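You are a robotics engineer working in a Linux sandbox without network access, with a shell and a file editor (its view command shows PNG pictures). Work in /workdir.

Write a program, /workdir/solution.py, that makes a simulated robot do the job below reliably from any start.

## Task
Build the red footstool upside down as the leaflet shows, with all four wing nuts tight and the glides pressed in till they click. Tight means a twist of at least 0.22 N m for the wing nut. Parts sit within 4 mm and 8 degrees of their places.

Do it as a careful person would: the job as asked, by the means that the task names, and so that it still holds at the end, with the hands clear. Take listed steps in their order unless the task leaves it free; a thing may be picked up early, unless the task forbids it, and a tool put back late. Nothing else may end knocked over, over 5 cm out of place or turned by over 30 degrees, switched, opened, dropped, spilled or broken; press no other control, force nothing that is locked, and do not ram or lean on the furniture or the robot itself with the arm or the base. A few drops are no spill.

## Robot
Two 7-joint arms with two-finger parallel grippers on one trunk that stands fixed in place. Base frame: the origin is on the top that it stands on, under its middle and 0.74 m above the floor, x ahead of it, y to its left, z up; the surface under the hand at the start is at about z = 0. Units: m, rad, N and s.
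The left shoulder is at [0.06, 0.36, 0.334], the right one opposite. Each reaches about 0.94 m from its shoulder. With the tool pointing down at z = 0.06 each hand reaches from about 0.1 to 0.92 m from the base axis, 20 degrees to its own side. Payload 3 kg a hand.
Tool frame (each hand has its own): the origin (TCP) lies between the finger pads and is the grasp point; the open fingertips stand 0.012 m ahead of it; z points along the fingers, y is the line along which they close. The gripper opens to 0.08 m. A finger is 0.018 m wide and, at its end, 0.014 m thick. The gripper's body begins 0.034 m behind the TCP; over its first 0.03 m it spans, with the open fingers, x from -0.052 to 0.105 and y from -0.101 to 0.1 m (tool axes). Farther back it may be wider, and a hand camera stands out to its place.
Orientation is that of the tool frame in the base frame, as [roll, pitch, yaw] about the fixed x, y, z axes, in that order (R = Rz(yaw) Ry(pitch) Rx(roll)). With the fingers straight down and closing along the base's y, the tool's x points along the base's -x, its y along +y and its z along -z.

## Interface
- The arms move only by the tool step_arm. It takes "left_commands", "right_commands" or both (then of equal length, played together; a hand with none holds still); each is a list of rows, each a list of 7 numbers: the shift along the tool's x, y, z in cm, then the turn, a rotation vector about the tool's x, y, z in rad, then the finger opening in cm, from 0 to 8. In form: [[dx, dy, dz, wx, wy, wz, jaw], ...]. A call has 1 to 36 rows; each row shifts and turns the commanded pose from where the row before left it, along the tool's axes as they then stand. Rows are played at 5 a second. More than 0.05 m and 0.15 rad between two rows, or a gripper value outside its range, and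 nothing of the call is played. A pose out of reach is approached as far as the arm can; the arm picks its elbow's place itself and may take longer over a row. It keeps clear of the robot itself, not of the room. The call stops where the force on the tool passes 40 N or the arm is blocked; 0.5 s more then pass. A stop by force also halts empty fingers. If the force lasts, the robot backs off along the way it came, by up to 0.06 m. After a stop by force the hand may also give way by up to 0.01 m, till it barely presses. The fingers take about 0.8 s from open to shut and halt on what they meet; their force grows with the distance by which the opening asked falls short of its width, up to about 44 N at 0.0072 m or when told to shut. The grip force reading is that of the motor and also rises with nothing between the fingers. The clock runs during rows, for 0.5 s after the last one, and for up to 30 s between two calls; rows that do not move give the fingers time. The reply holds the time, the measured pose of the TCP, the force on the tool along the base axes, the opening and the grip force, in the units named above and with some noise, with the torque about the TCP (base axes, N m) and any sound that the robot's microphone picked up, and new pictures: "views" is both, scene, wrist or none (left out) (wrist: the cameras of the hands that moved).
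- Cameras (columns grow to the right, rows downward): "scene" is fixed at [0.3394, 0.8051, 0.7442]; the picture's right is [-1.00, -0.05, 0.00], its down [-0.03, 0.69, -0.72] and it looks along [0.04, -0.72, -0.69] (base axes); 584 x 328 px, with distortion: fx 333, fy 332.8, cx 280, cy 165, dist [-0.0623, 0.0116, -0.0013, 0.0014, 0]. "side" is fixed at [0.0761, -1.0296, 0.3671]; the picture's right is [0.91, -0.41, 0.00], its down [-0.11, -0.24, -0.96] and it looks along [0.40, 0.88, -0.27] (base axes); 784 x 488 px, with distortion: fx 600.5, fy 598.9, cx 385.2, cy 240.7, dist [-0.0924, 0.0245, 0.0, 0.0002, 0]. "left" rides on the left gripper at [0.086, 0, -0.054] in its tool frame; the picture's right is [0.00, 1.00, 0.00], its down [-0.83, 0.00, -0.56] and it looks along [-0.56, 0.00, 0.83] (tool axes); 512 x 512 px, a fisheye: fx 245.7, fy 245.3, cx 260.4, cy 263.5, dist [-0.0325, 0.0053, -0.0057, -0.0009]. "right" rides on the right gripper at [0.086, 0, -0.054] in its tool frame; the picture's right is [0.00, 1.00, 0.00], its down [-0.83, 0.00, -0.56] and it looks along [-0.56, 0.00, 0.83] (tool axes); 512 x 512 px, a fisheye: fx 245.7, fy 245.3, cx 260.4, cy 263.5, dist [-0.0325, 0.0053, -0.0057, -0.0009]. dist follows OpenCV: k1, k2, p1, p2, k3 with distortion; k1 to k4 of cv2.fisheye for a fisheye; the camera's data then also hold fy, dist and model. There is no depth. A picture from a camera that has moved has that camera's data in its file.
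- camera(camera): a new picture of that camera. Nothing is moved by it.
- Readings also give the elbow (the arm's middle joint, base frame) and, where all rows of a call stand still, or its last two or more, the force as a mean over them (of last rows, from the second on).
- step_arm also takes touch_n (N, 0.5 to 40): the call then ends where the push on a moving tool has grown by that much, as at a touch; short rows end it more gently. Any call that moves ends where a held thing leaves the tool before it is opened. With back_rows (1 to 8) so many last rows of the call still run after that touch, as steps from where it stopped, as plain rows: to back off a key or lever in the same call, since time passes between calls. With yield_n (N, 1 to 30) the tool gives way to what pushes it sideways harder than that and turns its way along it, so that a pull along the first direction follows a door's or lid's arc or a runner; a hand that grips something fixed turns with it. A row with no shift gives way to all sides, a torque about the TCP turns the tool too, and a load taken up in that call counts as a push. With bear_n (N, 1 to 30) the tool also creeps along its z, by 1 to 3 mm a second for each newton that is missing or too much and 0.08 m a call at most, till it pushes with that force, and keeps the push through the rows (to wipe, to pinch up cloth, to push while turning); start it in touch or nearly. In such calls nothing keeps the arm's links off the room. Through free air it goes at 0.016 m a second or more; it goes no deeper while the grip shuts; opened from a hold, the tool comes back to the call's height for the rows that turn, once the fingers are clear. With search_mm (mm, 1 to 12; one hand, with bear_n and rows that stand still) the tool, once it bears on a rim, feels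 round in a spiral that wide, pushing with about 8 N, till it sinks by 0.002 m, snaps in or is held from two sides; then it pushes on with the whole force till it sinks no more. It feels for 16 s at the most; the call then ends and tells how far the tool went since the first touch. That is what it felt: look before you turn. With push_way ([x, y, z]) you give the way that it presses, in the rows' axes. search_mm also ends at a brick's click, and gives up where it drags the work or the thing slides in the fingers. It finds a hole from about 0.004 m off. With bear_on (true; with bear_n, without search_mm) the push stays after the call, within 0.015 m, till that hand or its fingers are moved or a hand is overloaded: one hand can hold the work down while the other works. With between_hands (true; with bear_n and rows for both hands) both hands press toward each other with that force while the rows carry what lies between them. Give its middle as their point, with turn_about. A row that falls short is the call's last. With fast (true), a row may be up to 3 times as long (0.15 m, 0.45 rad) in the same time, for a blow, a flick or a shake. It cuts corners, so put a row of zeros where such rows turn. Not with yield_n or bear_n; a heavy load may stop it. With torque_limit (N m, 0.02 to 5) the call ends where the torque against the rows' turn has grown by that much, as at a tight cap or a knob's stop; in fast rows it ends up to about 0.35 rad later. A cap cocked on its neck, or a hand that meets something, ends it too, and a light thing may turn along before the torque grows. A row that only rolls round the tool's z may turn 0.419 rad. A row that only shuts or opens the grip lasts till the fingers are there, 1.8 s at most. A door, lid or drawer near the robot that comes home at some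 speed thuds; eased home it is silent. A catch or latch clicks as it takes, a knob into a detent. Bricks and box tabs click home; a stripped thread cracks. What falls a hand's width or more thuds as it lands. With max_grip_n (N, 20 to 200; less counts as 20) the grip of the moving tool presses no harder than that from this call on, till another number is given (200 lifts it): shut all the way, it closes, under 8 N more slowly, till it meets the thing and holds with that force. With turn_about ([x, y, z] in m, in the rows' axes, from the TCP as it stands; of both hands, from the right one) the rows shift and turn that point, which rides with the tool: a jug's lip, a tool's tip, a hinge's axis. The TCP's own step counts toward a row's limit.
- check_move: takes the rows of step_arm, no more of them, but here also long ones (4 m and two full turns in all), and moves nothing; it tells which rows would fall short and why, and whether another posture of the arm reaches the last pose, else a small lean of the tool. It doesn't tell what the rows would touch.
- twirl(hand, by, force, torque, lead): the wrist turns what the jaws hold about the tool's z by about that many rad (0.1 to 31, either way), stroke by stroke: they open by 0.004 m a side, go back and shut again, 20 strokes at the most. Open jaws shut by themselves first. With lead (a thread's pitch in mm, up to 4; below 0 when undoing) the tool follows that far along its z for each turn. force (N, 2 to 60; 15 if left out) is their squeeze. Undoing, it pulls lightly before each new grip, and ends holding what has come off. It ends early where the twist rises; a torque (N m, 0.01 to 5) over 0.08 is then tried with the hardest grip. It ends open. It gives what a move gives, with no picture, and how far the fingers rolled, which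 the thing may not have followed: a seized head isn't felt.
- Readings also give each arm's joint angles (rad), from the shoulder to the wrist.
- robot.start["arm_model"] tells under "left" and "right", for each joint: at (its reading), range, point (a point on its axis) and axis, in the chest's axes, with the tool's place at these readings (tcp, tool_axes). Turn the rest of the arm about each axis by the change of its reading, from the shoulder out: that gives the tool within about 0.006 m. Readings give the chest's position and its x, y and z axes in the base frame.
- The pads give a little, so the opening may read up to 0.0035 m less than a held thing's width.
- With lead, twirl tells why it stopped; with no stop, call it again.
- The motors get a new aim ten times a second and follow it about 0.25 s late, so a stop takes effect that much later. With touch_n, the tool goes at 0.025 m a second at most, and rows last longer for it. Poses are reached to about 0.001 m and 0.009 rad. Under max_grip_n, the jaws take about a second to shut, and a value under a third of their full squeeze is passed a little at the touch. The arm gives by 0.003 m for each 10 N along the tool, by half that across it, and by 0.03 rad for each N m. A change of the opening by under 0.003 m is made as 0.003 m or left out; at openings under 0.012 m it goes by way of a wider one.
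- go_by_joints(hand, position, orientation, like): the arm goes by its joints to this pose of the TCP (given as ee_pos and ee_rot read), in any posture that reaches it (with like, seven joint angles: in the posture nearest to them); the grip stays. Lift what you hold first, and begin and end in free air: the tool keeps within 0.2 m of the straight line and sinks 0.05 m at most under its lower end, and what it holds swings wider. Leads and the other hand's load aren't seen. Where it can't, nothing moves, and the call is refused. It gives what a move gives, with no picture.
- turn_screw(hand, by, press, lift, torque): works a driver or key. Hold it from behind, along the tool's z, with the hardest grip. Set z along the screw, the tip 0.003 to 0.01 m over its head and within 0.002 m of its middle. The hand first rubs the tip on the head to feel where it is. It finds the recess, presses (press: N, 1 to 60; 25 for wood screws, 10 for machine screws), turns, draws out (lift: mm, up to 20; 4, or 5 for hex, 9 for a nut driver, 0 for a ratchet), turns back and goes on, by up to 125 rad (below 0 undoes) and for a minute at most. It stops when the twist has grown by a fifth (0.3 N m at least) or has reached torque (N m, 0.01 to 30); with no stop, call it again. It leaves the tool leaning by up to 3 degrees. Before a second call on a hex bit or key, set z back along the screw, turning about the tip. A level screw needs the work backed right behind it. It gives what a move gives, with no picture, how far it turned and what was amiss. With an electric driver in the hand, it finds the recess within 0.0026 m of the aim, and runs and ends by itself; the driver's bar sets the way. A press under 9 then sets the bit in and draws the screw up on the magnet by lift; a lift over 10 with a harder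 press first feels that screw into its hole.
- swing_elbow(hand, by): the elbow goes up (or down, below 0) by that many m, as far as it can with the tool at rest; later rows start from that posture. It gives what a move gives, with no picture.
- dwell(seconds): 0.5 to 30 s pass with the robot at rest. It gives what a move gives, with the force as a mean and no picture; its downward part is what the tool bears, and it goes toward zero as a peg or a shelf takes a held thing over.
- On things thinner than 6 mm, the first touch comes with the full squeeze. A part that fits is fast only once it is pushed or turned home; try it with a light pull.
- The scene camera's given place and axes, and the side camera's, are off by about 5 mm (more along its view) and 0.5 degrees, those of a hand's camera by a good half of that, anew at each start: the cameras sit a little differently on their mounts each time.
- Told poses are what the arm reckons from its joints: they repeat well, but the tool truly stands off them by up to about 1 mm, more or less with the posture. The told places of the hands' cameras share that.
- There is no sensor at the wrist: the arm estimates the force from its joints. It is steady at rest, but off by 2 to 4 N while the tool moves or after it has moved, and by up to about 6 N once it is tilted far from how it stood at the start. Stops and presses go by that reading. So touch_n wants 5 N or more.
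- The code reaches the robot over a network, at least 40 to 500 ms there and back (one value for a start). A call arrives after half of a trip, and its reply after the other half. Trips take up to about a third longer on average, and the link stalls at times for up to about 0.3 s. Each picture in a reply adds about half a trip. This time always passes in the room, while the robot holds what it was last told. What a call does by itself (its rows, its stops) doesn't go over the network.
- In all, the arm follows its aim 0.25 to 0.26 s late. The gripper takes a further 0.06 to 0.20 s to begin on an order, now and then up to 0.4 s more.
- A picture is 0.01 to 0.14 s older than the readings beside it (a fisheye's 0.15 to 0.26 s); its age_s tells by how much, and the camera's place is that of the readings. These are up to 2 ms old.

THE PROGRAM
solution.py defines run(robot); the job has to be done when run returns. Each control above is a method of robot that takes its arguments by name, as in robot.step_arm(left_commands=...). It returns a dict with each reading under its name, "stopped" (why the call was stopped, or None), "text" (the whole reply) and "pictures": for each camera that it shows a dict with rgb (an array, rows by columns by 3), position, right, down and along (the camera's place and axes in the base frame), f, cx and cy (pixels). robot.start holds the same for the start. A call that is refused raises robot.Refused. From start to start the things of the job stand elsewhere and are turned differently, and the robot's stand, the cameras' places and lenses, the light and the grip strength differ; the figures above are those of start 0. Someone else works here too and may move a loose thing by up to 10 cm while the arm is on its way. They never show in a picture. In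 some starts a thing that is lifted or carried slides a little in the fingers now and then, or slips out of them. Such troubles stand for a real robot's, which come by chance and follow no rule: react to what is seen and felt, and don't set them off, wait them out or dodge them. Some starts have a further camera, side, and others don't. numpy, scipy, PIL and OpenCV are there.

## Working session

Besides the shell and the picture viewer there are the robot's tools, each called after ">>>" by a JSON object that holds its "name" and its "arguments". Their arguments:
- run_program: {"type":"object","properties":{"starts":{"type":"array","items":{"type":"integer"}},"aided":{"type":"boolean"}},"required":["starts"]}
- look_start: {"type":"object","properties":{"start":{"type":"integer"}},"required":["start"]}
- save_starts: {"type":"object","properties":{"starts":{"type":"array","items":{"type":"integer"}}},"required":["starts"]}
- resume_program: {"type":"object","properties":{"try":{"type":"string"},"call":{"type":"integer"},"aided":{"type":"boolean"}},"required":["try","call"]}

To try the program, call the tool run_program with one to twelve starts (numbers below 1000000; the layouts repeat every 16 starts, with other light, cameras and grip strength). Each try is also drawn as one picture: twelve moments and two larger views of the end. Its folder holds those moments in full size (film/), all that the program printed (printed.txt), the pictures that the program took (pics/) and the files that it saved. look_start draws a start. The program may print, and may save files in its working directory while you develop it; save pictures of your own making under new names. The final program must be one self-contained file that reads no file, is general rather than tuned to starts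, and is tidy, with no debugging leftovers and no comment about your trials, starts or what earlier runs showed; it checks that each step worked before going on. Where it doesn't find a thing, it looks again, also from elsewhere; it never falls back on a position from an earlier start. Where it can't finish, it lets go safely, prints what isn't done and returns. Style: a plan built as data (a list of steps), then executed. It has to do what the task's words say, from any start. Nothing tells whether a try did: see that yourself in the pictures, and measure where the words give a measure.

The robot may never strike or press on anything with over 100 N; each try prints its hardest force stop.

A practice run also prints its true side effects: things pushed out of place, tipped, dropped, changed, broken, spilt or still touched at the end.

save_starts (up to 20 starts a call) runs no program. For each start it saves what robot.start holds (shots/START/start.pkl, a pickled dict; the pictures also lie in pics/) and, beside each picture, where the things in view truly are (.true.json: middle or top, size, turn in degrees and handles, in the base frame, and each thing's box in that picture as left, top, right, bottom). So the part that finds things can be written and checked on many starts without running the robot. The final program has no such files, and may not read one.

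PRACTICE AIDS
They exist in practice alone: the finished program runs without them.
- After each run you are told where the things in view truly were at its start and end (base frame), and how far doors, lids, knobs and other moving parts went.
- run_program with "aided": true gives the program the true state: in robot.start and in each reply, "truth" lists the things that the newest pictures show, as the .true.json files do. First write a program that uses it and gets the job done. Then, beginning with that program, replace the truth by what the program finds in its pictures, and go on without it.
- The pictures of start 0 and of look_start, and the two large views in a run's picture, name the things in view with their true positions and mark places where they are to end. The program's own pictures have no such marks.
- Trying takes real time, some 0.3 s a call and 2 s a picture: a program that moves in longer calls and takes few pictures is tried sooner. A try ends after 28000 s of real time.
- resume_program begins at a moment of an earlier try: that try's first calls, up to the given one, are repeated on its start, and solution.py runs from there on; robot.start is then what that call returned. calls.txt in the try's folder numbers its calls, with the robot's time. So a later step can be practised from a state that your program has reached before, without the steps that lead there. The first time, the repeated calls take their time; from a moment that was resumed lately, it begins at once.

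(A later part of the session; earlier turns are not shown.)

```bash
cd /workdir; cat src/60_plan.py src/30_room.py
```

```text
# ---------------------------------------------------------------- grasps, and the choice of a way to move a part

class Grasp(NamedTuple):
    T: np.ndarray   # the tool's pose in the part's frame
    width: float
    cost: float = 0.0


SIGHT = unit(np.array([0.086, 0, -0.054]))  # from the grasp point to the camera
TIPS = np.array([(-9, 0, 12), (9, 0, 12), (-9, 0, -8), (9, 0, -8)]) * MM


def grasps(rest, width, points, depths=(0,), yaws=(0, 180), steepest=70, floors=(1, 3), cost=0.0):
    """Grasps at points (x, z in mm) of a part that rests in this pose, raised to keep the fingertips over a floor."""
    out = []
    for (x, z), depth, yaw, pitch in itertools.product(points, depths, yaws, range(-steepest, steepest + 1, 10)):
        T = hand_down(apply(rest, (x * MM, 0, z * MM)), yaw * DEG, pitch * DEG) @ at(z=-depth)
        lifts = list(dict.fromkeys(max(0, floor - apply(T, TIPS)[:, 2].min() / MM) for floor in floors))
        out += [Grasp(inv(rest) @ raised(T, lift * MM), width * MM, cost + depth / 30 + abs(lift - lifts[0]) / 10) for lift in lifts]
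    return out


def along(z, *xs):
    return [(x, z) for x in sorted({s * x for x in xs for s in (-1, 1)})]


def rail_grasps(rail, xs, end):
    upright, *flat, inverted = RESTS[rail]
    return grasps(upright, RAIL, along(41, *xs), (0, 5, 10), cost=0.3) + grasps(upright, RAIL, along(30, *xs[:2])) \
        + grasps(inverted, RAIL, along(8, 0, 35)) \
        + [g for rest in flat for g in grasps(rest, RAIL_TOP, along(RAIL_TOP / 2, xs[0], end))]


def cleat_grasps(cleat, end):
    upright, *on_edge = RESTS[cleat]
    return grasps(upright, CLEAT, along(6, 0, 12, 20, 26, 32, end)) \
        + [g for rest in on_edge for g in grasps(rest, CLEAT_TOP, along(6, 0, end), (6,))]


def askew(*angles):
    return [half + s * a for a in angles for s in (-1, 1) for half in (0, 180)]


LYING = [resting(LEG, Y, 94.6) @ turned(Z, a * DEG) for a in (0, 90, 180, 270)]
GRASPS = {
    LEG: grasps(UPRIGHT, BEAD, [(0, 152)], (0, 4), ROUND, 90) + grasps(UPRIGHT, BEAD, [(0, 169)], (0, 5), ROUND, 90, cost=0.5)
    + grasps(UPRIGHT, 27, [(0, 100)], (0, 4), ROUND, 90, cost=0.1)
    + [g for rest in LYING for g in grasps(rest, BLOCK, [(0, 45)], (6, 18), steepest=50, cost=0.5)],
    LONG_RAIL: rail_grasps(LONG_RAIL, (0, 15, 22, 28, 35), 70),
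    NOTCHED_RAIL: rail_grasps(NOTCHED_RAIL, (30, 40), 40) + [  # and those with which the camera passes over a leg
        Grasp(turned(Z, half) @ hand_down((-x * MM, 0, z * MM), 0, pitch * DEG), RAIL * MM, (z - 47) / 5) for half in (0, np.pi)
        for x, z, pitch in ((45, 47, 20), (45, 49, 20), (43, 49, 17), (41, 51, 15), (41, 53, 15), (36, 54, 10))],
    LONG_CLEAT: cleat_grasps(LONG_CLEAT, 95),
    SHORT_CLEAT: cleat_grasps(SHORT_CLEAT, 65),
    NUT: grasps(UPRIGHT, 13.5, [(0, 7)]) + grasps(UPRIGHT, 13.5, [(0, 7)], yaws=askew(10, 20), cost=0.4)
    + grasps(UPRIGHT, 17, [(0, 7)], yaws=askew(33), steepest=30, cost=1.5)
    + [g for rest in RESTS[NUT] for g in grasps(rest, WINGS, [(0, 15)], yaws=(90, 270), cost=0.8)],
    GLIDE: grasps(UPRIGHT, CAP, [(0, 16)], (0, 4), steepest=90, floors=(12, 9))
    + grasps(RESTS[GLIDE][-1], CAP, [(0, 16)]) + grasps(RESTS[GLIDE][-1], STEM, [(0, 5)], floors=(11,), cost=0.3),
}
GRASPS[GLIDE] = [g._replace(cost=g.cost + 0.8 * (g.T[2, :3] @ SIGHT) ** 8) for g in GRASPS[GLIDE]]  # it is ill seen end on
HOVER = 0.065  # a part is looked at from this far above its grasp
REGRASP = 2.5  # what it costs to set a part down on the way


@dataclass(eq=False)
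class Site:
    """A pose where a part is taken or left, the height from which the hand comes, and how far the part falls by itself."""
    T: np.ndarray
    high: float = HOVER
    drop: float = 0.0
    cost: float = 0.0
    body: Body = None
    seat: object = None
    slide: np.ndarray = None   # the part is moved on from here by that much, as a rake
    result: np.ndarray = None  # and leaves the part that it pushes in this pose


class Stop(NamedTuple):
    """A site, and the posture above it from which a hand with a certain grasp comes down by high."""
    site: Site
    posture: np.ndarray
    high: float


class Move(NamedTuple):
    cost: float
    arm: Arm
    grasp: Grasp
    start: Stop
    goal: Stop


class Access:
    """What it costs each hand to come to each of some sites with each grasp: guessed at first, worked out on demand."""

    def __init__(self, planner, sites, spare):
        self.planner, self.sites, self.spare, self.stops = planner, sites, spare, {}
        self.cost = np.stack([self.guess(site) + site.cost for site in sites], -1)
        self.open = np.ones(self.cost.shape, np.float32)

    def guess(self, site):
        T, planner = raised(site.T, site.drop), self.planner
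        if site.slide is None:
            return planner.guess(T, site.body and planner.skyline)
        return np.max([planner.guess(pose(site.slide * share) @ T, planner.stout_skyline) for share in (0, 0.5, 1)], 0)

    def work_out(self, a, g, s):
        planner, site, grasp = self.planner, self.sites[s], self.planner.grasps[g]
        arm, part = planner.arms[a], apply(raised(site.T, site.drop), planner.shape.cloud)
        T, opening = raised(site.T, site.drop) @ grasp.T, grasp.width + self.spare
        high = site.high - site.drop + max(0, part[:, 2].max() - T[2, 3] - 0.01) * (site.slide is None)
        hand, but = hand_solids(opening), [site.body] if site.body else planner.bodies
        key = T[:3].round(4).tobytes(), round(high, 3), opening, site.body
        if key not in planner.shafts:
            heights = np.arange(0.017 * (grasp is planner.present), high, 0.017) if site.slide is None else ()
            clear = all(hand.nearest(apply(inv(raised(T, h)), part)) > 0.001 for h in heights)
            planner.shafts[key] = planner.rooms[arm].shaft(T, high, hand_solids(opening, grasp.width), but) if clear else np.inf
        if planner.shafts[key] == np.inf:
            self.cost[:, g, s] = np.inf
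            return 1
        if (arm, key) not in planner.postures:
            planner.postures[arm, key] = planner.rooms[arm].posture(T, high, hand, arm.q)
        cost, posture = planner.postures[arm, key]
        if site.slide is not None and cost < np.inf:
            room, poses = planner.rooms[arm], [pose(site.slide * share) @ T for share in np.linspace(0, 1, 5)]
            poses, load = [raised(T, high / 2), *poses, raised(poses[-1], high)], planner.shape.solids.moved(inv(grasp.T))
            cost += 0 if room.lets(posture, poses, hand, load) and min(room.around_tool(P, hand) for P in poses) > 0.01 else np.inf
        self.cost[a, g, s] += cost + planner.shafts[key]
        self.open[a, g, s], self.stops[a, g, s] = 0, Stop(site, posture, high)
        return 5


class Planner:
    """Finds the hands and grasps that bring one of some like parts to a goal, if need be by setting it down in between."""

    def __init__(self, rooms, active, bodies, mishaps):
        self.rooms, self.arms, self.active, self.bodies, self.mishaps = rooms, list(rooms), active, bodies, mishaps
        self.shape, self.shafts, self.postures = bodies[0].shape, {}, {}
        others = [b for b in rooms[active].bodies if b not in bodies]
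        self.skyline, self.stout_skyline = Skyline(others, self.arms), Skyline(others, self.arms, stout=True)
        self.present = Grasp(inv(active.in_hand), active.width + 0.001)
        self.grasps = GRASPS[self.shape] + [self.present] * bool(active.held)
        self.tools, widths, self.costs = map(np.array, zip(*self.grasps))
        corners = {width: hand_solids(width + SPARE).corners for width in set(widths)}
        self.corners = np.float32(apply(self.tools, np.array([corners[width] for width in widths])))
        self.levers = self.shape.cloud.mean(0) - self.tools[:, :3, 3]
        self.first = Access(self, [Site(T, cost=0.3 * (1 - b.score), body=b) for b in bodies for T in twins(b)], SPARE)
        self.first.cost += [[[0.3 * (arm is not active)]] for arm in self.arms]
        if active.held:
            held = self.arms.index(active), len(self.grasps) - 1, 0
            self.first.cost[:] = np.inf
            self.first.cost[held], self.first.open[held], self.first.stops[held] = 0, 0, None

    def guess(self, T, skyline):
        """What each grasp of a part in this pose is likely to cost each hand, among the things of a skyline if one is given."""
        tools = T @ self.tools
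        tilt = np.arccos(-tools[:, 2, 2].clip(-1, 1))
        cost = 0.6 * tilt + 0.4 * tilt ** 2 + 0.15 * (tools[:, 2, 0] < -0.4) + 3 * np.abs(tools[:, 2, 1]) + 8 * norm(self.levers @ T[:2, :3].T)
        for mishap in self.mishaps:
            cost += np.exp(-(norm(tools[:, :3, 3] - mishap[:3, 3]) / 0.015) ** 2 - ((tools - mishap)[:, :3, :3] ** 2).sum((1, 2)) / 0.3)
        fine = (tilt < 1.7) & (np.abs(tools[:, 2, 1]) < 0.6)
        fine[fine] = (self.corners[fine] @ np.float32(T[2, :3])).min(1) + T[2, 3] > 0.0003
        if skyline:
            fine[fine] = skyline.clears(tools[fine], apply(T, self.corners[fine, -48:]))
        spans = np.array([norm(tools[:, :2, 3] - 0.2 * tools[:, :2, 2] - arm.chain.shoulder[:2]) for arm in self.arms])
        return np.float32(np.where(fine & (spans < 0.84), cost + np.abs(spans - 0.5) + 12 * (0.34 - spans).clip(0), np.inf))

    def ease(self):
        """What it costs at the least to take one of the parts."""
        for _ in range(400):
            costs = self.first.cost + self.costs[:, None] + 0.35 * self.first.open
            index = np.unravel_index(costs.argmin(), costs.shape)
            if costs[index] == np.inf or not self.first.open[index]:
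                return costs[index]
            self.first.work_out(*index)
        return np.inf

    def cheapest(self, moves, doubt):
        """The cheapest chain of moves as far as is known, with doubt added for each end that is only guessed."""
        reach, trail = 0.0, []
        for take, leave in moves:
            taken = take.cost + doubt * take.open + reach
            left = ((taken.min(2) + np.float32(self.costs))[..., None] + leave.cost + doubt * leave.open).reshape(-1, len(leave.sites))
            reach = left.min(0)
            trail.append((take, leave, taken, left))
        s, ends = reach.argmin(), []
        for take, leave, taken, left in trail[::-1]:
            a, g = np.unravel_index(left[:, s].argmin(), taken.shape[:2])
            ends = [(take, (a, g, taken[a, g].argmin())), (leave, (a, g, s))] + ends
            s = ends[0][1][2]
        return reach.min() + REGRASP * (len(moves) - 1), ends

    def route(self, moves, limit=np.inf):
        """The first move of a good chain, given as pairs of accesses for taking and leaving, or None."""
        effort = 0
        while effort < 4000:
            cost, ends = self.cheapest(moves, 0.35 + effort / 400)
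            guessed = [(access, index) for access, index in ends[-1:] + ends[:-1] if access.open[index]]
            if cost - len(guessed) * effort / 400 >= limit:
                return None
            if not guessed:
                (take, start), (leave, goal) = ends[:2]
                return Move(cost, self.arms[start[0]], self.grasps[start[1]], take.stops[start], leave.stops[goal])
            effort += guessed[0][0].work_out(*guessed[0][1])
        return None

    def best(self, goals, spots):
        """The first move towards one of the goals; spots gives the sites where the part may be set down."""
        last = Access(self, goals, LET_GO)
        move = self.route([(self.first, last)])
        sites = spots() if not move or move.cost > 2 * REGRASP + 1 else []
        if sites:
            down, up = Access(self, sites, LET_GO), Access(self, [Site(site.T) for site in sites], SPARE)
            move = self.route([(self.first, down), (up, last)], move.cost if move else np.inf) or move \
                or self.route([(self.first, down), (up, down), (up, last)])
        return move


# ---------------------------------------------------------------- clearances and paths

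BASE_BALLS = np.array([(-0.08, 0, 0.03, 0.09), *((0, 0, z, 0.075) for z in (0.03, 0.07, 0.11, 0.15)), (0, 0, 0.21, 0.06)])
HAND_BALLS = np.array([(0, -0.07, -0.07, 0.05), (0, 0, -0.07, 0.055), (0, 0.07, -0.07, 0.05), (0.085, 0, -0.065, 0.03),
                       (0, -0.04, -0.01, 0.028), (0, 0.04, -0.01, 0.028)])
HAND_GEAR = Solids(hand_solids(0).pieces[2:5])  # the camera, and the box behind the fingers
OWN_MARGIN, GEAR_MARGIN = 0.02, 0.027           # the robot keeps that far from itself
FAR = 0.04                                      # clearances are told up to here
WALL, BACK_WALL = 0.86, -0.36


class Skyline:
    """A map of how high things stand, made a little too lean or too stout, for a quick first test of many tool poses."""
    CORNER, CELL, SIZE = np.array([-0.4, -1.2]), 0.004, np.array([340, 600])
    BASE = Solids([rod(194, (148, 150)), rod(170, (328, 330)), rod(200, (88, 90), at(-80))]).surface(CELL)[0]  # with the robot's margin
    MARKS = Solids(hand_solids(0).pieces[:6]).surface(0.024)[0]  # points on the hand, without its fingers

    def __init__(self, bodies, arms, stout=False):
        points = [apply(b.T, b.shape.cloud) for b in bodies] + [self.BASE + arm.chain.shoulder * (1, 1, 0) for arm in arms]
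        points, self.full = np.concatenate(points), np.zeros(self.SIZE)
        points = points[points[:, 2] < 0.6]
        np.maximum.at(self.full, self.cells(points), points[:, 2])
        self.heights = ndimage.grey_dilation(self.full, 5) if stout else ndimage.grey_erosion(ndimage.grey_closing(self.full, 3), 3)

    def cells(self, points):
        return tuple(np.moveaxis(((points[..., :2] - self.CORNER) / self.CELL).astype(int).clip(0, self.SIZE - 1), -1, 0))

    def distances(self, height):
        """A map of the distance from things that are higher than this."""
        return ndimage.distance_transform_edt(self.full < height) * self.CELL

    def clears(self, tools, fingers):
        """Which tool poses, each with the points of its fingers, stand above all things."""
        points = np.concatenate([apply(tools, self.MARKS), fingers], 1)
        return (points[..., 2] > self.heights[self.cells(points)] - 0.001).all(1)


class Room:
    """What one arm has to keep clear of, while the other stands still."""

    def __init__(self, arm, other, bodies):
        self.chain, self.barred, self.trail = arm.chain, arm.barred, arm.trail
        clouds = [apply(b.T, b.shape.cloud) for b in bodies]
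        self.bodies, self.clouds = bodies, clouds
        self.lows, self.highs = np.array([c.min(0) for c in clouds]), np.array([c.max(0) for c in clouds])
        self.tree = cKDTree(np.concatenate(clouds), balanced_tree=False)
        frames = other.chain.frames(other.q)
        bases = [BASE_BALLS[:, :3] + a.chain.shoulder * (1, 1, 0) for a in (arm, other)]
        self.balls = np.concatenate(bases + [other.chain.balls(frames), apply(frames[7], HAND_BALLS[:, :3])])
        self.radii = np.concatenate([BASE_BALLS[:, 3], BASE_BALLS[:, 3], BALL_RADIUS, HAND_BALLS[:, 3]])

    def around_tool(self, T, solids, but=(), table=0.0):
        """The clearance of solids that ride on the tool from all things but some, and from the table, eased by table."""
        corners = apply(T, solids.corners)
        low, high = corners.min(0), corners.max(0)
        least = min(FAR, low[2] + table, WALL - high[0], low[0] - BACK_WALL)
        near = np.flatnonzero(((self.lows < high + FAR) & (self.highs > low - FAR)).all(1))
        near = [self.clouds[k] for k in near if self.bodies[k] not in but]
        return min(least, solids.nearest(apply(inv(T), np.concatenate(near)))) if near else least

    def around_arm(self, postures, hand, load=None):
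        """The clearance of the links from things, and of the links, the hand and its load from the robot itself."""
        frames = self.chain.frames(postures)
        balls, tools = self.chain.balls(frames), inv(frames[:, 7])
        moving, near_end, far_end = BALL_LINK > 1, BALL_LINK < 2, BALL_LINK > 3
        things = self.tree.query(balls[:, moving], distance_upper_bound=0.07 + FAR)[0]
        x, _, z = np.moveaxis(balls[:, moving], -1, 0)
        things = np.min([things, z, WALL - x, x - BACK_WALL], 0) - BALL_RADIUS[moving]
        fixed = np.concatenate([np.broadcast_to(self.balls, (len(balls),) + self.balls.shape), balls[:, near_end]], 1)
        radii = np.concatenate([self.radii, BALL_RADIUS[near_end]])
        far = norm(balls[:, far_end, None] - fixed[:, None]) - BALL_RADIUS[far_end, None] - radii
        elbow = norm(balls[:, moving & ~far_end, None] - self.balls) - BALL_RADIUS[moving & ~far_end, None] - self.radii
        least = np.minimum(things.min(1), np.minimum(far.min((1, 2)), elbow.min((1, 2))) - OWN_MARGIN).clip(max=FAR)
        local = apply(tools, fixed)
        rows, columns = np.nonzero(norm(local) < 0.32)
        for solids, margin in [(hand, OWN_MARGIN), (HAND_GEAR, GEAR_MARGIN)] + [(load, 0.0)] * bool(load):
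            np.minimum.at(least, rows, solids.distance(local[rows, columns]) - radii[columns] - margin)
        return least

    def shaft(self, T, high, solids, but=()):
        """What the tightness of the tool's way straight down by high to T costs; at T itself it may all but touch."""
        least = FAR * (self.around_tool(T, solids, but, 0.008) > 0.0003)
        for height in np.linspace(0.006, high, int(high / 0.02) + 2):
            if least > 0.002:
                least = min(least, self.around_tool(raised(T, height), solids, but, 0.008))
        return 1.5 * max(0, 1 - least / 0.012) ** 2 if least > 0.002 else np.inf

    def lets(self, q, poses, hand, load=None):
        """Whether the arm has room to follow these tool poses from a posture."""
        way, miss = self.chain.follow(q, poses)
        return miss < 0.001 and self.chain.slack(way).min() > 0.04 and self.around_arm(way, hand, load).min() > 0.002

    def posture(self, T, high, hand, near):
        """The cost of the best posture from which the tool goes straight down by high to T, and that posture."""
        postures = self.chain.postures(T, 48)
        postures = postures[self.chain.slack(postures) > 0.06]
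        if not len(postures):
            return np.inf, None
        costs = 0.6 * (1 - self.chain.slack(postures) / 0.5).clip(0) ** 2 + 0.1 * np.abs(postures[:, 2]) + 0.03 * norm(postures - near)
        costs += ramp(postures[:, 3], 2.7, 2.85) * ramp(np.abs(postures[:, 2]), 1.0, 1.5)  # folded and rolled over
        costs += sum(2 * np.exp(-(norm(postures - q) / 0.8) ** 2) for q in self.barred)
        order = np.argsort(costs)
        order = np.concatenate([order[:12:2], order[12::max(1, len(order) // 10)]])
        way, miss = self.chain.follow(postures[order], [raised(T, h) for h in np.linspace(0, high, 5)])
        good = (miss < 0.001) & (self.chain.slack(way).min(1) > 0.05) & (np.abs(np.diff(way, axis=1)).max((1, 2)) < 0.2 + high)
        if not good.any():
            return np.inf, None
        way, costs = way[good], costs[order][good]
        room = self.around_arm(way[:, ::2].reshape(-1, 7), hand).reshape(-1, 3).min(1)
        costs += 1.5 * (1 - room / 0.03).clip(0) ** 2 + 0.6 * (1 - self.chain.slack(way).min(1) / 0.3).clip(0) ** 2
        costs[room < 0.002] = np.inf
        return costs.min(), way[costs.argmin(), -1]


class Passage:
    """The search for a way by the joints from one posture to another; its margins grow from what the ends allow."""
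    MARGINS, GROWTH = np.array([0.015, 0.03]), np.array([0.06, 0.12])  # of the arm and of the tool

    def __init__(self, room, start, goal, hand, load, rng):
        self.room, self.chain, self.hand, self.load, self.rng = room, room.chain, hand, load, rng
        self.ends, self.solids = np.array([start, goal]), hand + load if load else hand
        self.barred = [q for q in room.barred if norm(self.ends - q).min() > 0.3]
        tools = self.chain.frames(self.ends)[:, 7]
        self.corners = apply(tools, self.solids.corners)
        self.margins = np.column_stack([room.around_arm(self.ends, hand, load), [room.around_tool(T, self.solids) for T in tools]])

    def free_share(self, a, b):
        """The share of the way from posture a to b that is free."""
        frames = self.chain.frames(np.linspace(a, b, 9))
        marks = np.concatenate([apply(frames[:, 7], self.solids.corners), frames[:, :7, :3, 3]], 1)
        shares = np.linspace(0, 1, int(norm(np.diff(marks, axis=0)).sum(0).max() / 0.015) + 3)
        for first in range(1, len(shares), 16):
            postures = a + shares[first:first + 16, None] * (b - a)
            tools = self.chain.frames(postures)[:, 7]
            moved = norm(apply(tools, self.solids.corners)[:, None] - self.corners).max(-1)
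            needs = np.minimum((self.margins - 0.002 + moved[..., None] * self.GROWTH).min(1), self.MARGINS)
            arm_room = self.room.around_arm(postures, self.hand, self.load)
            for k, (q, T, need) in enumerate(zip(postures, tools, needs)):
                if arm_room[k] < need[0] or self.room.around_tool(T, self.solids) < need[1] \
                        or any(norm(q - barred) < 0.25 for barred in self.barred):
                    return shares[first + k - 1]
        return 1.0

    def aims(self, trees):
        """Postures to head for: above the two ends and in the open, back the way the arm came, and then at random."""
        out = []
        for q, other in (self.ends, self.ends[::-1]):
            T = self.chain.frames(q)[7]
            out_front = (self.chain.shoulder * (1, 0.5, 0) + 0.45 * X - T[:3, 3]) * (1, 1, 0)
            for height, share in itertools.product((0.08, 0.17, 0.28), (0, 0.5)):
                way = [pose((Z * height + out_front * share) * s) @ T for s in np.linspace(0.2, 1, 5)]
                out.append(self.chain.follow(q, way)[0][-1])
            out += [np.append(aim[:6], other[6]) for aim in out[-4:]]
        yield from sorted(out + [(a + b) / 2 for a, b in zip(out[:6], out[10:16])], key=lambda q: norm(self.ends - q).sum())
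        yield from self.room.trail[:-9:-1]
        for _ in range(300):
            small = min(trees, key=len)
            yield small[self.rng.integers(len(small))][-1] + self.rng.normal(size=7) * 0.25
            yield self.ends[0] + self.rng.uniform(-0.3, 1.3) * (self.ends[1] - self.ends[0]) + self.rng.normal(size=7) * 0.7

    def grow(self, tree, aim):
        """Extends a tree, a list of paths from its root, towards a posture; gives the new path and whether it got there."""
        path = min(tree, key=lambda p: norm(p[-1] - aim))
        share = self.free_share(path[-1], aim)
        step = (aim - path[-1]) * (1 if share == 1 else 0.8 * share)
        if share == 1 or norm(step) > 0.05:
            tree += [path + [path[-1] + step * s] for s in (0.5, 1)]
            return tree[-1], share == 1
        return None, False

    def shortened(self, path):
        """The path without needless corners, the other way round."""
        path = [a + s * (b - a) for a, b in zip(path, path[1:]) for s in (0, 1 / 3, 2 / 3)] + path[-1:]
        kept = [len(path) - 1]
        while kept[-1]:
            kept.append(next((k for k in range(kept[-1] - 1) if self.free_share(path[kept[-1]], path[k]) == 1), kept[-1] - 1))
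        return [path[k] for k in kept]

    def in_stages(self, a, b):
        """The postures after a that lead to b in moves whose arcs are flat enough for the robot."""
        places = self.chain.frames(np.linspace(a, b, 15))[:, 7, :3, 3]
        if norm(places - np.linspace(places[0], places[-1], 15)).max() < 0.16 and places[:, 2].min() > places[[0, -1], 2].min() - 0.035:
            return [b]
        return self.in_stages(a, (a + b) / 2) + self.in_stages((a + b) / 2, b)

    def search(self):
        """The postures to go through, or None."""
        trees = [[[q]] for q in self.ends]
        if self.free_share(*self.ends) == 1:
            return self.in_stages(*self.ends)
        for aim, side in ((aim, side) for aim in self.aims(trees) for side in (0, 1)):
            one = self.grow(trees[side], aim.clip(self.chain.low + 0.06, self.chain.high - 0.06))[0]
            other, joined = self.grow(trees[1 - side], one[-1]) if one else (None, False)
            if joined:
                path = self.shortened(self.shortened((one + other[-2::-1])[::1 - 2 * side]))
                return [q for a, b in zip(path, path[1:]) for q in self.in_stages(a, b)]
        return None
```

```bash
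cd /workdir; cat dev/harness.py dev/tail.py dev/lg.sh dev/vv.py; cat build.sh
```

```text
# ======== dev harness
import pickle, time, io, traceback
np.set_printoptions(precision=2, suppress=True, linewidth=200)
LOGF = open('log.txt', 'w', buffering=1)
def SAY(*a): print(*a, file=LOGF)
def NOTE(what, body, before, axes=None):
    s = strayed(body, before); R = (before if axes is None else axes)[:3, :3]
    SAY(f'  {what} {body.shape.name} score {body.score:.2f} at', body.T[:3, 3] / MM, f'yaw {yaw_of(body.T) / DEG:.1f} tilt {np.arccos(body.T[2, 2].clip(-1, 1)) / DEG:.1f} moved', s[:3] @ R / MM, s[3:] @ R / DEG)
LIMIT, MAX_TROUBLES, TROUBLES = 2700, 9, [0]
class Abort(Exception): pass
class Spy:
    def __init__(s, robot, calls=0): s.r, s.start, s.Refused, s.calls, s.last = robot, robot.start, robot.Refused, calls, robot.start
    @staticmethod
    def peak(): import resource; return resource.getrusage(resource.RUSAGE_SELF).ru_maxrss // 1024
    def __getattr__(s, name):
        def call(**k):
            s.calls += 1
            if s.last.get('time', 0) > LIMIT or TROUBLES[0] > MAX_TROUBLES: raise Abort('dev cap')
            hand = k.get('hand') or ('left' if 'left_commands' in k else 'right')
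            opts = {a: (len(b) if a.endswith('commands') else b) for a, b in k.items() if a not in ('position', 'orientation', 'like', 'hand') and b != 'none' and b != 200}
            try: r = getattr(s.r, name)(**k)
            except s.r.Refused as e:
                SAY(f'#{s.calls} {name} REFUSED', e, np.array(s.last[hand + '_joint angles']), np.array(k.get('like', 0))); raise
            if hand + '_ee_pos' in r:
                s.last = r
                if 'like' in k and np.abs(np.array(r[hand + '_joint angles']) - k['like'])[[1, 3, 5]].max() > 0.08: SAY('  OTHER POSTURE', np.array(r[hand + '_joint angles']), np.array(k['like']))
                extra = [l for l in r['text'].split('\n') if l and not l.startswith(('time', 'left_', 'right_', 'chest', 'left joints allow', 'right joints allow', 'stopped'))]
                SAY(f'#{s.calls} t{r["time"]:.1f} {hand[0]} {name[:7]}', ' '.join(f'{a[:5]}={b}' for a, b in opts.items()), 'p', np.array(r[hand + '_ee_pos']) / MM, 'F', np.array(r[hand + '_contact_force']).round(1), 'M', np.array(r[hand + '_ft_torque']),
                    f'w{r[hand + "_gripper_width"] / MM:.1f} g{r[hand + "_grip_force"]}', (r['stopped'] or '').split('; the commanded')[0].replace('the force on the tool changed by as much as was asked', 'TOUCH'), ' | '.join(extra)[:400])
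            return r
        return call
SHAPES = {k: v for k, v in globals().items() if isinstance(v, Shape)}
SHAPES.update({f'{k}{i}': s for k, v in list(globals().items()) if k.endswith('_SEATS') for i, s in enumerate(v)})
def save(shop, name, extra=None):
    ids = {id(v): k for k, v in SHAPES.items()}; spy = shop.arms[0].robot
    class P(pickle.Pickler):
        def persistent_id(s, o):
            if o is spy: return 'robot'
            if isinstance(o, type) and o.__module__ == Body.__module__: return 'class ' + o.__name__
            return ids.get(id(o))
    with open(f'{name}.pkl', 'wb') as f: P(f).dump((spy.calls, shop, extra))
    SAY(f'== saved {name} at call {spy.calls}, cpu {time.process_time():.0f} t{spy.last.get("time", 0):.0f} mem {Spy.peak()}')
def restore(robot, path):
    spy = Spy(robot)
    class U(pickle.Unpickler):
        def persistent_load(s, k): return spy if k == 'robot' else globals()[k[6:]] if k.startswith('class ') else SHAPES[k]
    spy.calls, shop, extra = U(open(path, 'rb')).load()
    for arm in shop.arms:
        if arm.hand + '_ee_pos' in robot.start: arm.note(robot.start)
        vars(arm).setdefault('trail', []); arm.chain.centres = BALL_CENTRE * np.where(BALL_LINK[:, None] % 2, (1, 1, arm.chain.sign[0]), (1, arm.chain.sign[0], 1))
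    return shop, extra
_look = Workplace.look
def look_and_keep(self, arm, *a, **k):
    view = _look(self, arm, *a, **k); view.call = arm.robot.calls
    tones, view.tones = view.tones, None
    keep = copy.copy(view); keep.lens = copy.deepcopy(view.lens); view.tones = tones
    pickle.dump(({k: v for k, v in vars(keep).items() if k not in ('lens', 'hand')}, keep.lens.shift, keep.lens.gains, arm.width, arm.hand, [(b.shape.name, b.T, b is arm.held, b in self.built.values()) for b in self.bodies]), open(f'v{view.call}.pkl', 'wb'))
    return view
Workplace.look = look_and_keep
def wrap_method(cls, name, fn):
    old = getattr(cls, name)
    setattr(cls, name, lambda self, *a, **k: fn(old, self, *a, **k))
def _refit(old, self, body, views, *lee):
    seen = old(self, body, views, *lee)
    NOTE('held' if body is self.active.held else 'refit', seen, body.T, self.active.T if body is self.active.held else None); return seen
wrap_method(Workplace, 'refit', _refit)
def describe(m):
    g, s = m.grasp.T, m.goal.site
    return f"{m.arm.hand[0]}{m.cost:.1f} x{g[0,3]*1000:.0f} z{g[2,3]*1000:.0f} p{np.degrees(np.arctan2(g[2,0],-g[2,2])):.0f} w{m.grasp.width*1000:.0f}" + (f' d{s.drop*1000:.0f}' if s.drop else '') + (' from ' + str((m.start.site.T[:3, 3] / MM).round()) if m.start else ' held') + ('' if s.seat else f' SPOT tilt{np.degrees(np.arccos(s.T[2,2].clip(-1,1))):.0f}') + ' to ' + str((s.T[:3, 3] / MM).round())
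def _choose(old, self, seats):
    t = time.process_time(); m = old(self, seats); SAY(f'-- choose {seats[0].shape.name}: {m and describe(m)} ({time.process_time() - t:.1f}s)'); return m
wrap_method(Builder, 'choose', _choose)
def _prepare(old, self, chores, seat):
    t = time.process_time(); arm, c = old(self, chores, seat); T = inv(self.top.T) @ c.poses[0]
    SAY(f'-- prepare {arm.hand[0]}{c.cost:.1f} y{np.degrees(np.arctan2(-T[1,1],T[0,1])):.0f} p{np.degrees(np.arcsin(T[2,0])):.0f} n{len(c.poses)} z{c.poses[0][2,3] * 1000:.0f} ({time.process_time() - t:.1f}s)'); return arm, c
wrap_method(Fitter, 'prepare', _prepare)
def _best(old, self, goals, spots):
    t = time.process_time(); m = old(self, goals, spots)
    if not goals[0].seat: SAY(f'-- {"rake" if goals[0].slide is not None else "aside"} {self.shape.name}: {m and describe(m)} ({time.process_time() - t:.1f}s)', *((m.goal.site.slide / MM, 'result', m.goal.site.result[:3, 3] / MM) if m and goals[0].slide is not None else ()))
    return m
wrap_method(Planner, 'best', _best)
def _loosen(old, self, part): SAY('-- loosen', part.shape.name, part.middle / MM); return old(self, part)
wrap_method(Builder, 'loosen', _loosen)
def _see_nut(old, self, seat, views):
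    before = self.built[seat].T
    try: return old(self, seat, views)
    finally: NOTE('nut', self.built[seat], before)
wrap_method(Fitter, 'see_nut', _see_nut)
def _search(old, self, *a, **k):
    known = list(self.bodies); old(self, *a, **k)
    for b in self.bodies:
        if b not in known: NOTE('found', b, b.T)
    SAY('  hints', [(h.shape.name, (h.middle / MM).round().tolist(), round(h.score, 2)) for h in self.hints][:6])
wrap_method(Workplace, 'search', _search)
def _review(old, self, place, *a): SAY('-- review', place / MM); return old(self, place, *a)
wrap_method(Workplace, 'review', _review)
_trouble = Trouble.__init__
def _told(self, *a): _trouble(self, *a); TROUBLES[0] += not isinstance(self, NoRoom); SAY('!! TROUBLE', *a, '<', ' '.join(f.name for f in traceback.extract_stack()[-6:-1]))
Trouble.__init__ = _told
def _turn_to_slots(leg, views, others, bias=0.0, old=turn_to_slots):
    before = leg.T; sure = old(leg, views, others, bias); SAY(f'  slots sure {sure:.2f} turned {gap(before, leg.T)[1] / DEG:.0f} bias {bias} at', leg.middle / MM); return sure
turn_to_slots = _turn_to_slots
def dev_run(robot, resume=None, stop=None):
    """resume: checkpoint path; stop: index of the last plan step"""
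    try:
        shop, (first, left) = restore(robot, resume) if resume else (Fitter(Spy(robot)), (0, None))
        for k, step in list(enumerate(PLAN + [LAST_STEP]))[first:None if stop is None else stop + 1]:
            def action(shop, left, k=k, step=step):
                done = getattr(Fitter, step.action.__name__ if step.action.__name__ != '<lambda>' else step.action.name)(shop, left)
                rest = [i for i, t in enumerate(step.targets) if any(t is l for l in left) and t is not done]
                save(shop, f's{k}_{len(step.targets) - len(rest)}', (k, rest) if rest else (k + 1, None)); return done
            targets = [step.targets[i] for i in left] if k == first and left else step.targets
            if not carry_out(shop, Step(step.words, action, targets)):
                print('FAILED', step.words); save(shop, 'failed', (k, None)); carry_out(shop, LAST_STEP); return
        print('DONE', Spy.peak())
    except Abort: print('ABORTED in', step.words); save(shop, 'failed', (k, None))
    except Exception:
        SAY(traceback.format_exc()); print('CRASH', traceback.format_exc()[-600:])
def _see_held(old, self, arm, view, *a, **k):
    before = arm.held.T; r = old(self, arm, view, *a, **k); s = strayed(arm.held, before)
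    if norm(s[:3]) > 0.002 or norm(s[3:]) > 0.035: SAY('  SLID', s[:3] @ arm.T[:3, :3] / MM, s[3:] @ arm.T[:3, :3] / DEG, f'score {r:.2f}')
    return r
wrap_method(Builder, 'see_held', _see_held)
def _wiggle(old, self, arm, goal, seat, stage):
    ok = old(self, arm, goal, seat, stage)
    SAY(f'  wiggle {stage / MM:.1f} {ok} ends', apply(inv(self.target(seat)) @ twins(arm.held)[0], np.outer((-1, 1), X * seat.shape.cloud[:, 0].max())).ravel() / MM); return ok
wrap_method(Builder, 'wiggle_in', _wiggle)
def _stroke(old, self, seat, before):
    w = yaw_of(self.built[seat].T); r = old(self, seat, before)
    SAY(f'-- stroke from {before:.2f} to {r:.2f}, wings advanced {wrap(w - yaw_of(self.built[seat].T) - 1, np.pi) / DEG + 57.3:.0f}'); return r
wrap_method(Fitter, 'stroke', _stroke)
def _twist(arm, T, count, old=Fitter.twist):
    r = old(arm, T, count); SAY('  twist', count, f'[{r:.2f} {norm(arm.force[:2]) / 100:.2f}] w{arm.width / MM:.1f}'); return r
Fitter.twist = staticmethod(_twist)
def _see_top(old, self, views):
    before = self.top.T; r = old(self, views); s = strayed(self.top, before)
    SAY(f'  top {r} at', self.top.T[:3, 3] / MM, 'moved', s[:3] / MM, f'{s[5] / DEG:.1f}'); return r
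wrap_method(Workplace, 'see_top', _see_top)

def run(robot):
    dev_run(robot)
#!/bin/bash
# compact log: lg.sh RUN [from_call [to_call]]   (env V=1 keeps force/torque and look rows)
python3 - "$@" <<'PY'
import sys,re,glob,os
f=glob.glob(f'/workdir/runs/{sys.argv[1]}*/log.txt')[0]; a=int(sys.argv[2]) if len(sys.argv)>2 else 0; b=int(sys.argv[3]) if len(sys.argv)>3 else 1e9
call=0; V=os.environ.get('V')
for l in open(f):
    m=re.match(r'#(\d+)',l); call=int(m[1]) if m else call
    if not a<=call<=b: continue
    l=re.sub(r'step_ar (right|left_)=','',l.rstrip()); l=re.sub(r' +',' ',l).replace('[ ','[').replace(' ]',']').replace('views=wrist','V').replace('go_by_j','J')
    l=re.sub(r'stopped in row (\d+) \((right|left) hand\):',r'row\1',l); l=re.sub(r'(\d)\.(?=[ \]])',r'\1',l)
    if l.startswith((' refit',' held',' nut',' found')): l=re.sub(r'(\.\d)\d(?=[ \]])',lambda m:m[1],l.split(' at ')[1]).join([l.split(' at ')[0].replace('score ','')+' ',''])
    if not V:
        l=re.sub(r' M \[.*?\]','',l); l=re.sub(r' g[\d.]+','',l)
        if ' V ' in l: l=l.split(' ')[0]+' V'
        f3=re.search(r' F \[(.*?)\]',l)
        if f3 and max(abs(float(x)) for x in f3[1].split())<5: l=l.replace(f3[0],'')
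    print(l[:230])
PY
import sys; sys.path.insert(0,'/workdir/dev')
from dv import *
BY={s.name:s for s in vars(lib).values() if isinstance(s,Shape)}
def loadv(run,call,lenses=None):
    import glob
    d,shift,gains,width,hand,bodies=pickle.load(open(glob.glob(f'/workdir/runs/{run}*/v{call}.pkl')[0],'rb'))
    v=View.__new__(View); vars(v).update(d); v.lens=Lens(shift,gains) if lenses is None else lenses.setdefault(hand,Lens(shift,gains))
    v.hand=Solids(p for p in hand_solids(width).pieces if p[0][0,3]<0.03).moved(v.tool); v.develop(); v.side=hand; v.width=width
    bs=[Body(BY[n],T) for n,T,h,b in bodies]
    for b,(n,T,h,bu) in zip(bs,bodies): b.held,b.built=h,bu
    return v,bs
if __name__=='__main__':
    # vv.py run zoom overlay(0/1) calls...   (call or call:x:y:size crop)
    run,zoom,ov=sys.argv[1],float(sys.argv[2]),int(sys.argv[3]); ims=[]
    for c in sys.argv[4:]:
        c=c.split(':'); v,bs=loadv(run,c[0]); z=zoom if len(c)==1 else zoom*512/int(c[3])
        im=draw(v,bs if ov else [],zoom=z)
        if len(c)>1: x,y,s=(int(float(k)*z) for k in c[1:]); im=im[max(0,y-s//2):y+s//2,max(0,x-s//2):x+s//2]
        cv2.putText(im,c[0],(3,14),0,0.5,(255,255,0)); ims.append(im)
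    mont(ims,'/workdir/pics/tmp.png',min(len(ims),3 if len(ims)!=4 else 2))
#!/bin/bash
# build.sh [tail.py] : concatenates src/*.py (+ harness + tail) into solution.py ; lib.py is the same without tail
cd /workdir; cat src/*.py > dev/lib.py
if [ -n "$1" ]; then cat dev/lib.py dev/harness.py "$@" > solution.py; else cp dev/lib.py solution.py; fi
python3 -m py_compile solution.py
```

```bash
cd /workdir; for r in 54 56 60; do echo "=== $r"; grep -nE "^(--|!!|==)|SLID|rake|loosen|aside" runs/036_start$r/log.txt | cut -c1-200 | head -45; done
```

```text
=== 54
94:== saved s0_1 at call 42, cpu 40 t118 mem 379
95:-- loosen short cleat [ 221.08 -392.63    5.91]
96:-- aside short cleat: r6.3 x65 z16 p50 w24 from [ 221. -393.    0.] SPOT tilt0 to [ 600. -440.    0.] (0.4s)
123:-- loosen wing nut [157.41 295.83  10.89]
124:-- aside wing nut: None (0.0s)
125:!! TROUBLE the wing nut cannot be set aside < make_room <lambda> _loosen loosen put_aside
126:-- rake long rail: r10.8 x-3 z50 p-20 w16 d4 from [ 515. -244.   -0.] SPOT tilt90 to [133. 328.  94.] (12.7s) [  0.61 -75.     0.  ] result [157.99 225.83   0.01]
140:  SLID [-1.81  0.64 -0.59] [ 1.29 -0.14 -0.2 ] score 0.72
147:!! TROUBLE the right hand fell short < <lambda> _loosen loosen rake reach
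150:  SLID [-0.26 -0.09 -0.42] [-0.15  0.89 -4.32] score 0.25
151:-- review [187.5 328.4 172. ]
168:-- loosen long rail [310.37 257.26 294.76]
169:-- aside long rail: r0.5 x-5 z49 p-21 w16 held SPOT tilt0 to [ 600. -300.    0.] (0.3s)
175:!! TROUBLE the right hand met something < loosen put_aside set_down feel reach
179:-- review [ 599.1 -305.2   95.2]
189:-- loosen long rail [ 568.03 -322.25  214.46]
190:-- aside long rail: r0.5 x-5 z49 p-21 w16 held SPOT tilt0 to [ 600. -300.    0.] (0.3s)
195:!! TROUBLE the right hand met something < loosen put_aside set_down feel reach
199:-- review [ 598.4 -305.2   93.1]
205:!! TROUBLE the long rail slipped out of the fingers < travel follow_path <genexpr> swing check_hold
206:-- review [ 564.5 -337.9  244.7]
217:-- loosen wing nut [157.47 293.96  10.9 ]
218:-- aside wing nut: None (0.1s)
219:!! TROUBLE the wing nut cannot be set aside < make_room <lambda> _loosen loosen put_aside
220:-- rake long rail: r11.4 x0 z41 p-20 w16 d4 from [ 570. -326.    0.] SPOT tilt90 to [159. 330.  94.] (13.4s) [-105.53 -109.9     0.  ] result [ 60.5  192.98   0.01]
242:-- aside long rail: r0.4 x-0 z41 p-20 w17 held SPOT tilt0 to [ 600. -300.    0.] (0.6s)
254:-- review [ 60.5  192.98  10.9 ]
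268:-- loosen wing nut [157.39 294.38  10.89]
269:-- aside wing nut: None (0.1s)
270:!! TROUBLE the wing nut cannot be set aside < make_room <lambda> _loosen loosen put_aside
271:-- rake long rail: r10.6 x0 z41 p30 w16 d4 from [ 599. -301.    0.] SPOT tilt90 to [157. 331.  94.] (13.1s) [ -98.25 -116.44    0.  ] result [ 67.1  187.39   0.  ]
292:!! TROUBLE the right hand met something < _loosen loosen rake feel reach
297:-- review [190.3 306.1 112. ]
313:-- loosen long rail [189.08 176.35 304.5 ]
314:-- aside long rail: r0.6 x-0 z41 p30 w17 held SPOT tilt0 to [ 600. -300.    0.] (0.6s)
325:== saved s1_1 at call 181, cpu 172 t522 mem 530
326:-- choose leg: l2.9 x0 z100 p60 w27 from [364. 433.  27.] to [506.  16.  55.] (0.2s)
366:== saved s2_1 at call 209, cpu 176 t589 mem 546
367:-- choose leg: l0.6 x0 z152 p-0 w24 from [571. 283.  -0.] to [300. -62.  55.] (0.3s)
399:== saved s2_2 at call 229, cpu 178 t633 mem 546
400:-- choose leg: l0.5 x0 z152 p-0 w24 from [449. 504.   0.] to [454. 156.  56.] (0.3s)
432:== saved s2_3 at call 249, cpu 180 t674 mem 546
433:-- choose leg: l0.8 x0 z152 p-0 w24 from [657. 369.  -0.] to [248.  80.  56.] (0.3s)
467:== saved s2_4 at call 271, cpu 184 t717 mem 546
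468:-- choose long rail: l1.9 x-15 z30 p-0 w16 d25 from [ 429. -281.    0.] to [404. -22.  68.] (2.0s)
=== 56
113:== saved s0_1 at call 48, cpu 46 t123 mem 374
114:-- loosen wing nut [191.41 348.99  10.89]
115:-- aside wing nut: None (1.6s)
116:!! TROUBLE the wing nut cannot be set aside < make_room <lambda> _loosen loosen put_aside
117:-- aside wing nut: l5.3 x0 z16 p50 w14 from [225. 404.   0.] SPOT tilt0 to [240. 500.   0.] (2.0s)
141:-- loosen wing nut [191.41 348.99  10.89]
142:-- aside wing nut: None (3.1s)
143:!! TROUBLE the wing nut cannot be set aside < make_room <lambda> _loosen loosen put_aside
144:-- rake long rail: r12.1 x-18 z45 p-40 w16 d4 from [ 408. -260.   -0.] SPOT tilt90 to [154. 336.  94.] (17.6s) [43.04 61.42  0.  ] result [231.58 406.32   0.  ]
171:!! TROUBLE the right hand met something < _loosen loosen rake feel reach
175:-- review [194.3 315.3 170.2]
192:-- loosen long rail [313.17 246.31 292.13]
193:-- aside long rail: r1.3 x-19 z44 p-41 w17 held SPOT tilt0 to [ 600. -420.    0.] (0.3s)
204:-- loosen glide [ 58.27 278.05  10.9 ]
205:-- aside glide: None (0.4s)
206:!! TROUBLE the glide cannot be set aside < make_room <lambda> _loosen loosen put_aside
207:-- rake long rail: None (13.8s)
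208:-- rake long cleat: None (9.3s)
209:-- rake short cleat: None (8.3s)
210:!! TROUBLE the glide cannot be raked out < make_room <lambda> _loosen loosen rake
211:-- aside glide: r1.9 x0 z24 p-0 w24 from [152. 169.   0.] SPOT tilt0 to [ 360. -220.    0.] (1.0s)
236:-- loosen glide [ 58.27 278.05  10.9 ]
237:-- aside glide: None (0.3s)
238:!! TROUBLE the glide cannot be set aside < make_room <lambda> _loosen loosen put_aside
239:-- rake long rail: None (12.6s)
240:-- rake long cleat: None (10.3s)
241:-- rake short cleat: None (8.9s)
242:!! TROUBLE the glide cannot be raked out < make_room <lambda> _loosen loosen rake
243:!! TROUBLE the glide is out of reach < action make_room <lambda> _loosen loosen
244:== saved s1_1 at call 122, cpu 195 t349 mem 546
245:-- choose leg: l0.8 x0 z152 p-0 w24 from [546. 363.  -0.] to [259. -69.  55.] (0.4s)
281:== saved s2_1 at call 146, cpu 199 t424 mem 582
282:-- choose leg: l0.4 x0 z152 p-0 w24 from [547. 437.  -0.] to [410. -75.  55.] (0.3s)
315:== saved s2_2 at call 167, cpu 201 t462 mem 582
316:-- choose leg: l0.7 x0 z152 p-0 w24 from [396. 501.  -0.] to [419. 145.  55.] (0.3s)
350:== saved s2_3 at call 189, cpu 205 t501 mem 582
351:-- choose leg: r0.9 x0 z152 p-0 w24 from [388. 318.   7.] to [269. 151.  55.] (0.2s)
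385:== saved s2_4 at call 211, cpu 207 t544 mem 582
386:-- choose long rail: r1.6 x-15 z30 p-0 w16 d25 from [ 600. -420.    0.] to [263.  41.  68.] (1.9s)
427:== saved s3_1 at call 238, cpu 212 t604 mem 582
428:-- choose long rail: r1.7 x22 z41 p-0 w16 from [549.   1.  -0.] to [413.  35.  68.] (1.1s)
442:!! TROUBLE the long rail slipped out of the fingers < rise reach move play check_hold
444:-- review [548.4 -20.3  91.4]
456:-- choose long rail: r1.8 x-22 z41 p-0 w16 from [550.   0.  -0.] to [414.  35.  68.] (1.3s)
498:== saved s3_2 at call 285, cpu 230 t717 mem 627
=== 60
81:== saved s0_1 at call 34, cpu 40 t92 mem 374
82:-- loosen leg [438.71 162.91  20.04]
83:-- aside leg: None (0.2s)
84:!! TROUBLE the leg cannot be set aside < make_room <lambda> _loosen loosen put_aside
85:-- aside leg: r0.4 x0 z152 p-0 w24 from [490. 183.  -0.] SPOT tilt0 to [ 600. -390.    0.] (0.2s)
111:-- loosen leg [438.71 162.91  20.04]
112:-- aside leg: None (0.2s)
113:!! TROUBLE the leg cannot be set aside < make_room <lambda> _loosen loosen put_aside
114:-- rake long rail: r12.3 x-15 z41 p-40 w16 d4 from [ 456. -306.   -0.] SPOT tilt90 to [417. 242.  94.] (2.5s) [49.98 -2.76  0.  ] result [493.02 239.31  27.31]
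139:-- aside long rail: r1.8 x-15 z40 p-40 w17 held SPOT tilt0 to [ 560. -230.    0.] (0.5s)
151:-- review [453.95 159.68  20.04]
164:-- loosen wing nut [180.62 387.21  10.89]
165:-- aside wing nut: None (0.9s)
166:!! TROUBLE the wing nut cannot be set aside < make_room <lambda> _loosen loosen put_aside
167:-- rake long rail: l10.3 x0 z41 p-20 w16 d4 from [ 560. -230.   -0.] SPOT tilt90 to [153. 359.  94.] (8.5s) [ 20.69 143.52   0.  ] result [200.6  525.78   0.  ]
190:!! TROUBLE the left hand met something < _loosen loosen rake feel reach
195:  SLID [22.24 -0.67 -8.  ] [-0.29 -3.23 -1.56] score 0.67
196:-- review [192.4 357.  160.3]
211:-- loosen long rail [359.67 357.54 312.53]
212:-- aside long rail: l0.5 x25 z39 p-17 w17 held SPOT tilt0 to [560. 550.   0.] (0.2s)
223:== saved s1_1 at call 125, cpu 93 t293 mem 510
224:-- choose leg: l0.4 x0 z152 p-0 w24 from [572. 365.   0.] to [393. -29.  55.] (4.1s)
258:== saved s2_1 at call 147, cpu 100 t343 mem 510
259:-- choose leg: r0.8 x0 z152 p-0 w24 from [139. 116.   0.] to [227. 178.  55.] (3.8s)
298:== saved s2_2 at call 174, cpu 108 t401 mem 510
299:-- choose leg: r0.6 x0 z152 p-0 w24 from [ 599. -389.    0.] to [243. -41.  55.] (3.6s)
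332:== saved s2_3 at call 195, cpu 115 t441 mem 510
333:-- choose leg: r7.4 x18 z47 p85 w44 d3 from [496. 242.  26.] SPOT tilt0 to [ 540. -270.    0.] (1.2s)
361:-- choose leg: r0.5 x0 z152 p-0 w24 from [ 541. -271.   -0.] to [375. 190.  55.] (0.2s)
393:== saved s2_4 at call 234, cpu 120 t516 mem 510
394:-- choose long rail: l2.1 x-15 z30 p-0 w16 d25 from [586. 551.   0.] to [384.  81.  68.] (2.1s)
430:  SLID [-0.15  0.07 -1.26] [0.07 3.46 0.18] score 0.81
440:  SLID [-0.11 -0.01 -0.99] [-0.02  3.37 -0.06] score 0.93
459:!! TROUBLE the long rail is not to be seen in its place < dev_run carry_out action set_in insert
460:-- review [386.9  65.5 285.5]
471:-- choose long rail: l1.9 x22 z41 p-0 w16 from [387.  83.  97.] to [385.  80.  69.] (2.1s)
484:  SLID [-1.7   0.93  2.56] [ 1.12 -0.82  0.37] score 0.80
504:  SLID [ 0.17 -0.27 -1.26] [-0.35  3.06 -0.09] score 0.91
515:  SLID [-0.01 -0.24 -1.05] [-0.28  3.24 -0.03] score 0.93
526:  SLID [-0.3   0.35 -1.04] [0.39 5.12 0.01] score 0.81
533:-- choose long rail: l4.4 x17 z43 p-11 w17 held SPOT tilt0 to [580. 470.   0.] (4.3s)
544:-- choose long rail: l1.6 x-15 z30 p-0 w16 d25 from [576. 467.   0.] to [386.  80.  68.] (1.8s)
577:  SLID [-0.11  0.33 -0.83] [0.37 3.37 0.11] score 0.87
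588:  SLID [-0.2   0.16 -0.92] [0.17 3.14 0.01] score 0.86
598:  SLID [-0.29 -0.13 -0.85] [-0.16  2.89  0.17] score 0.80
```

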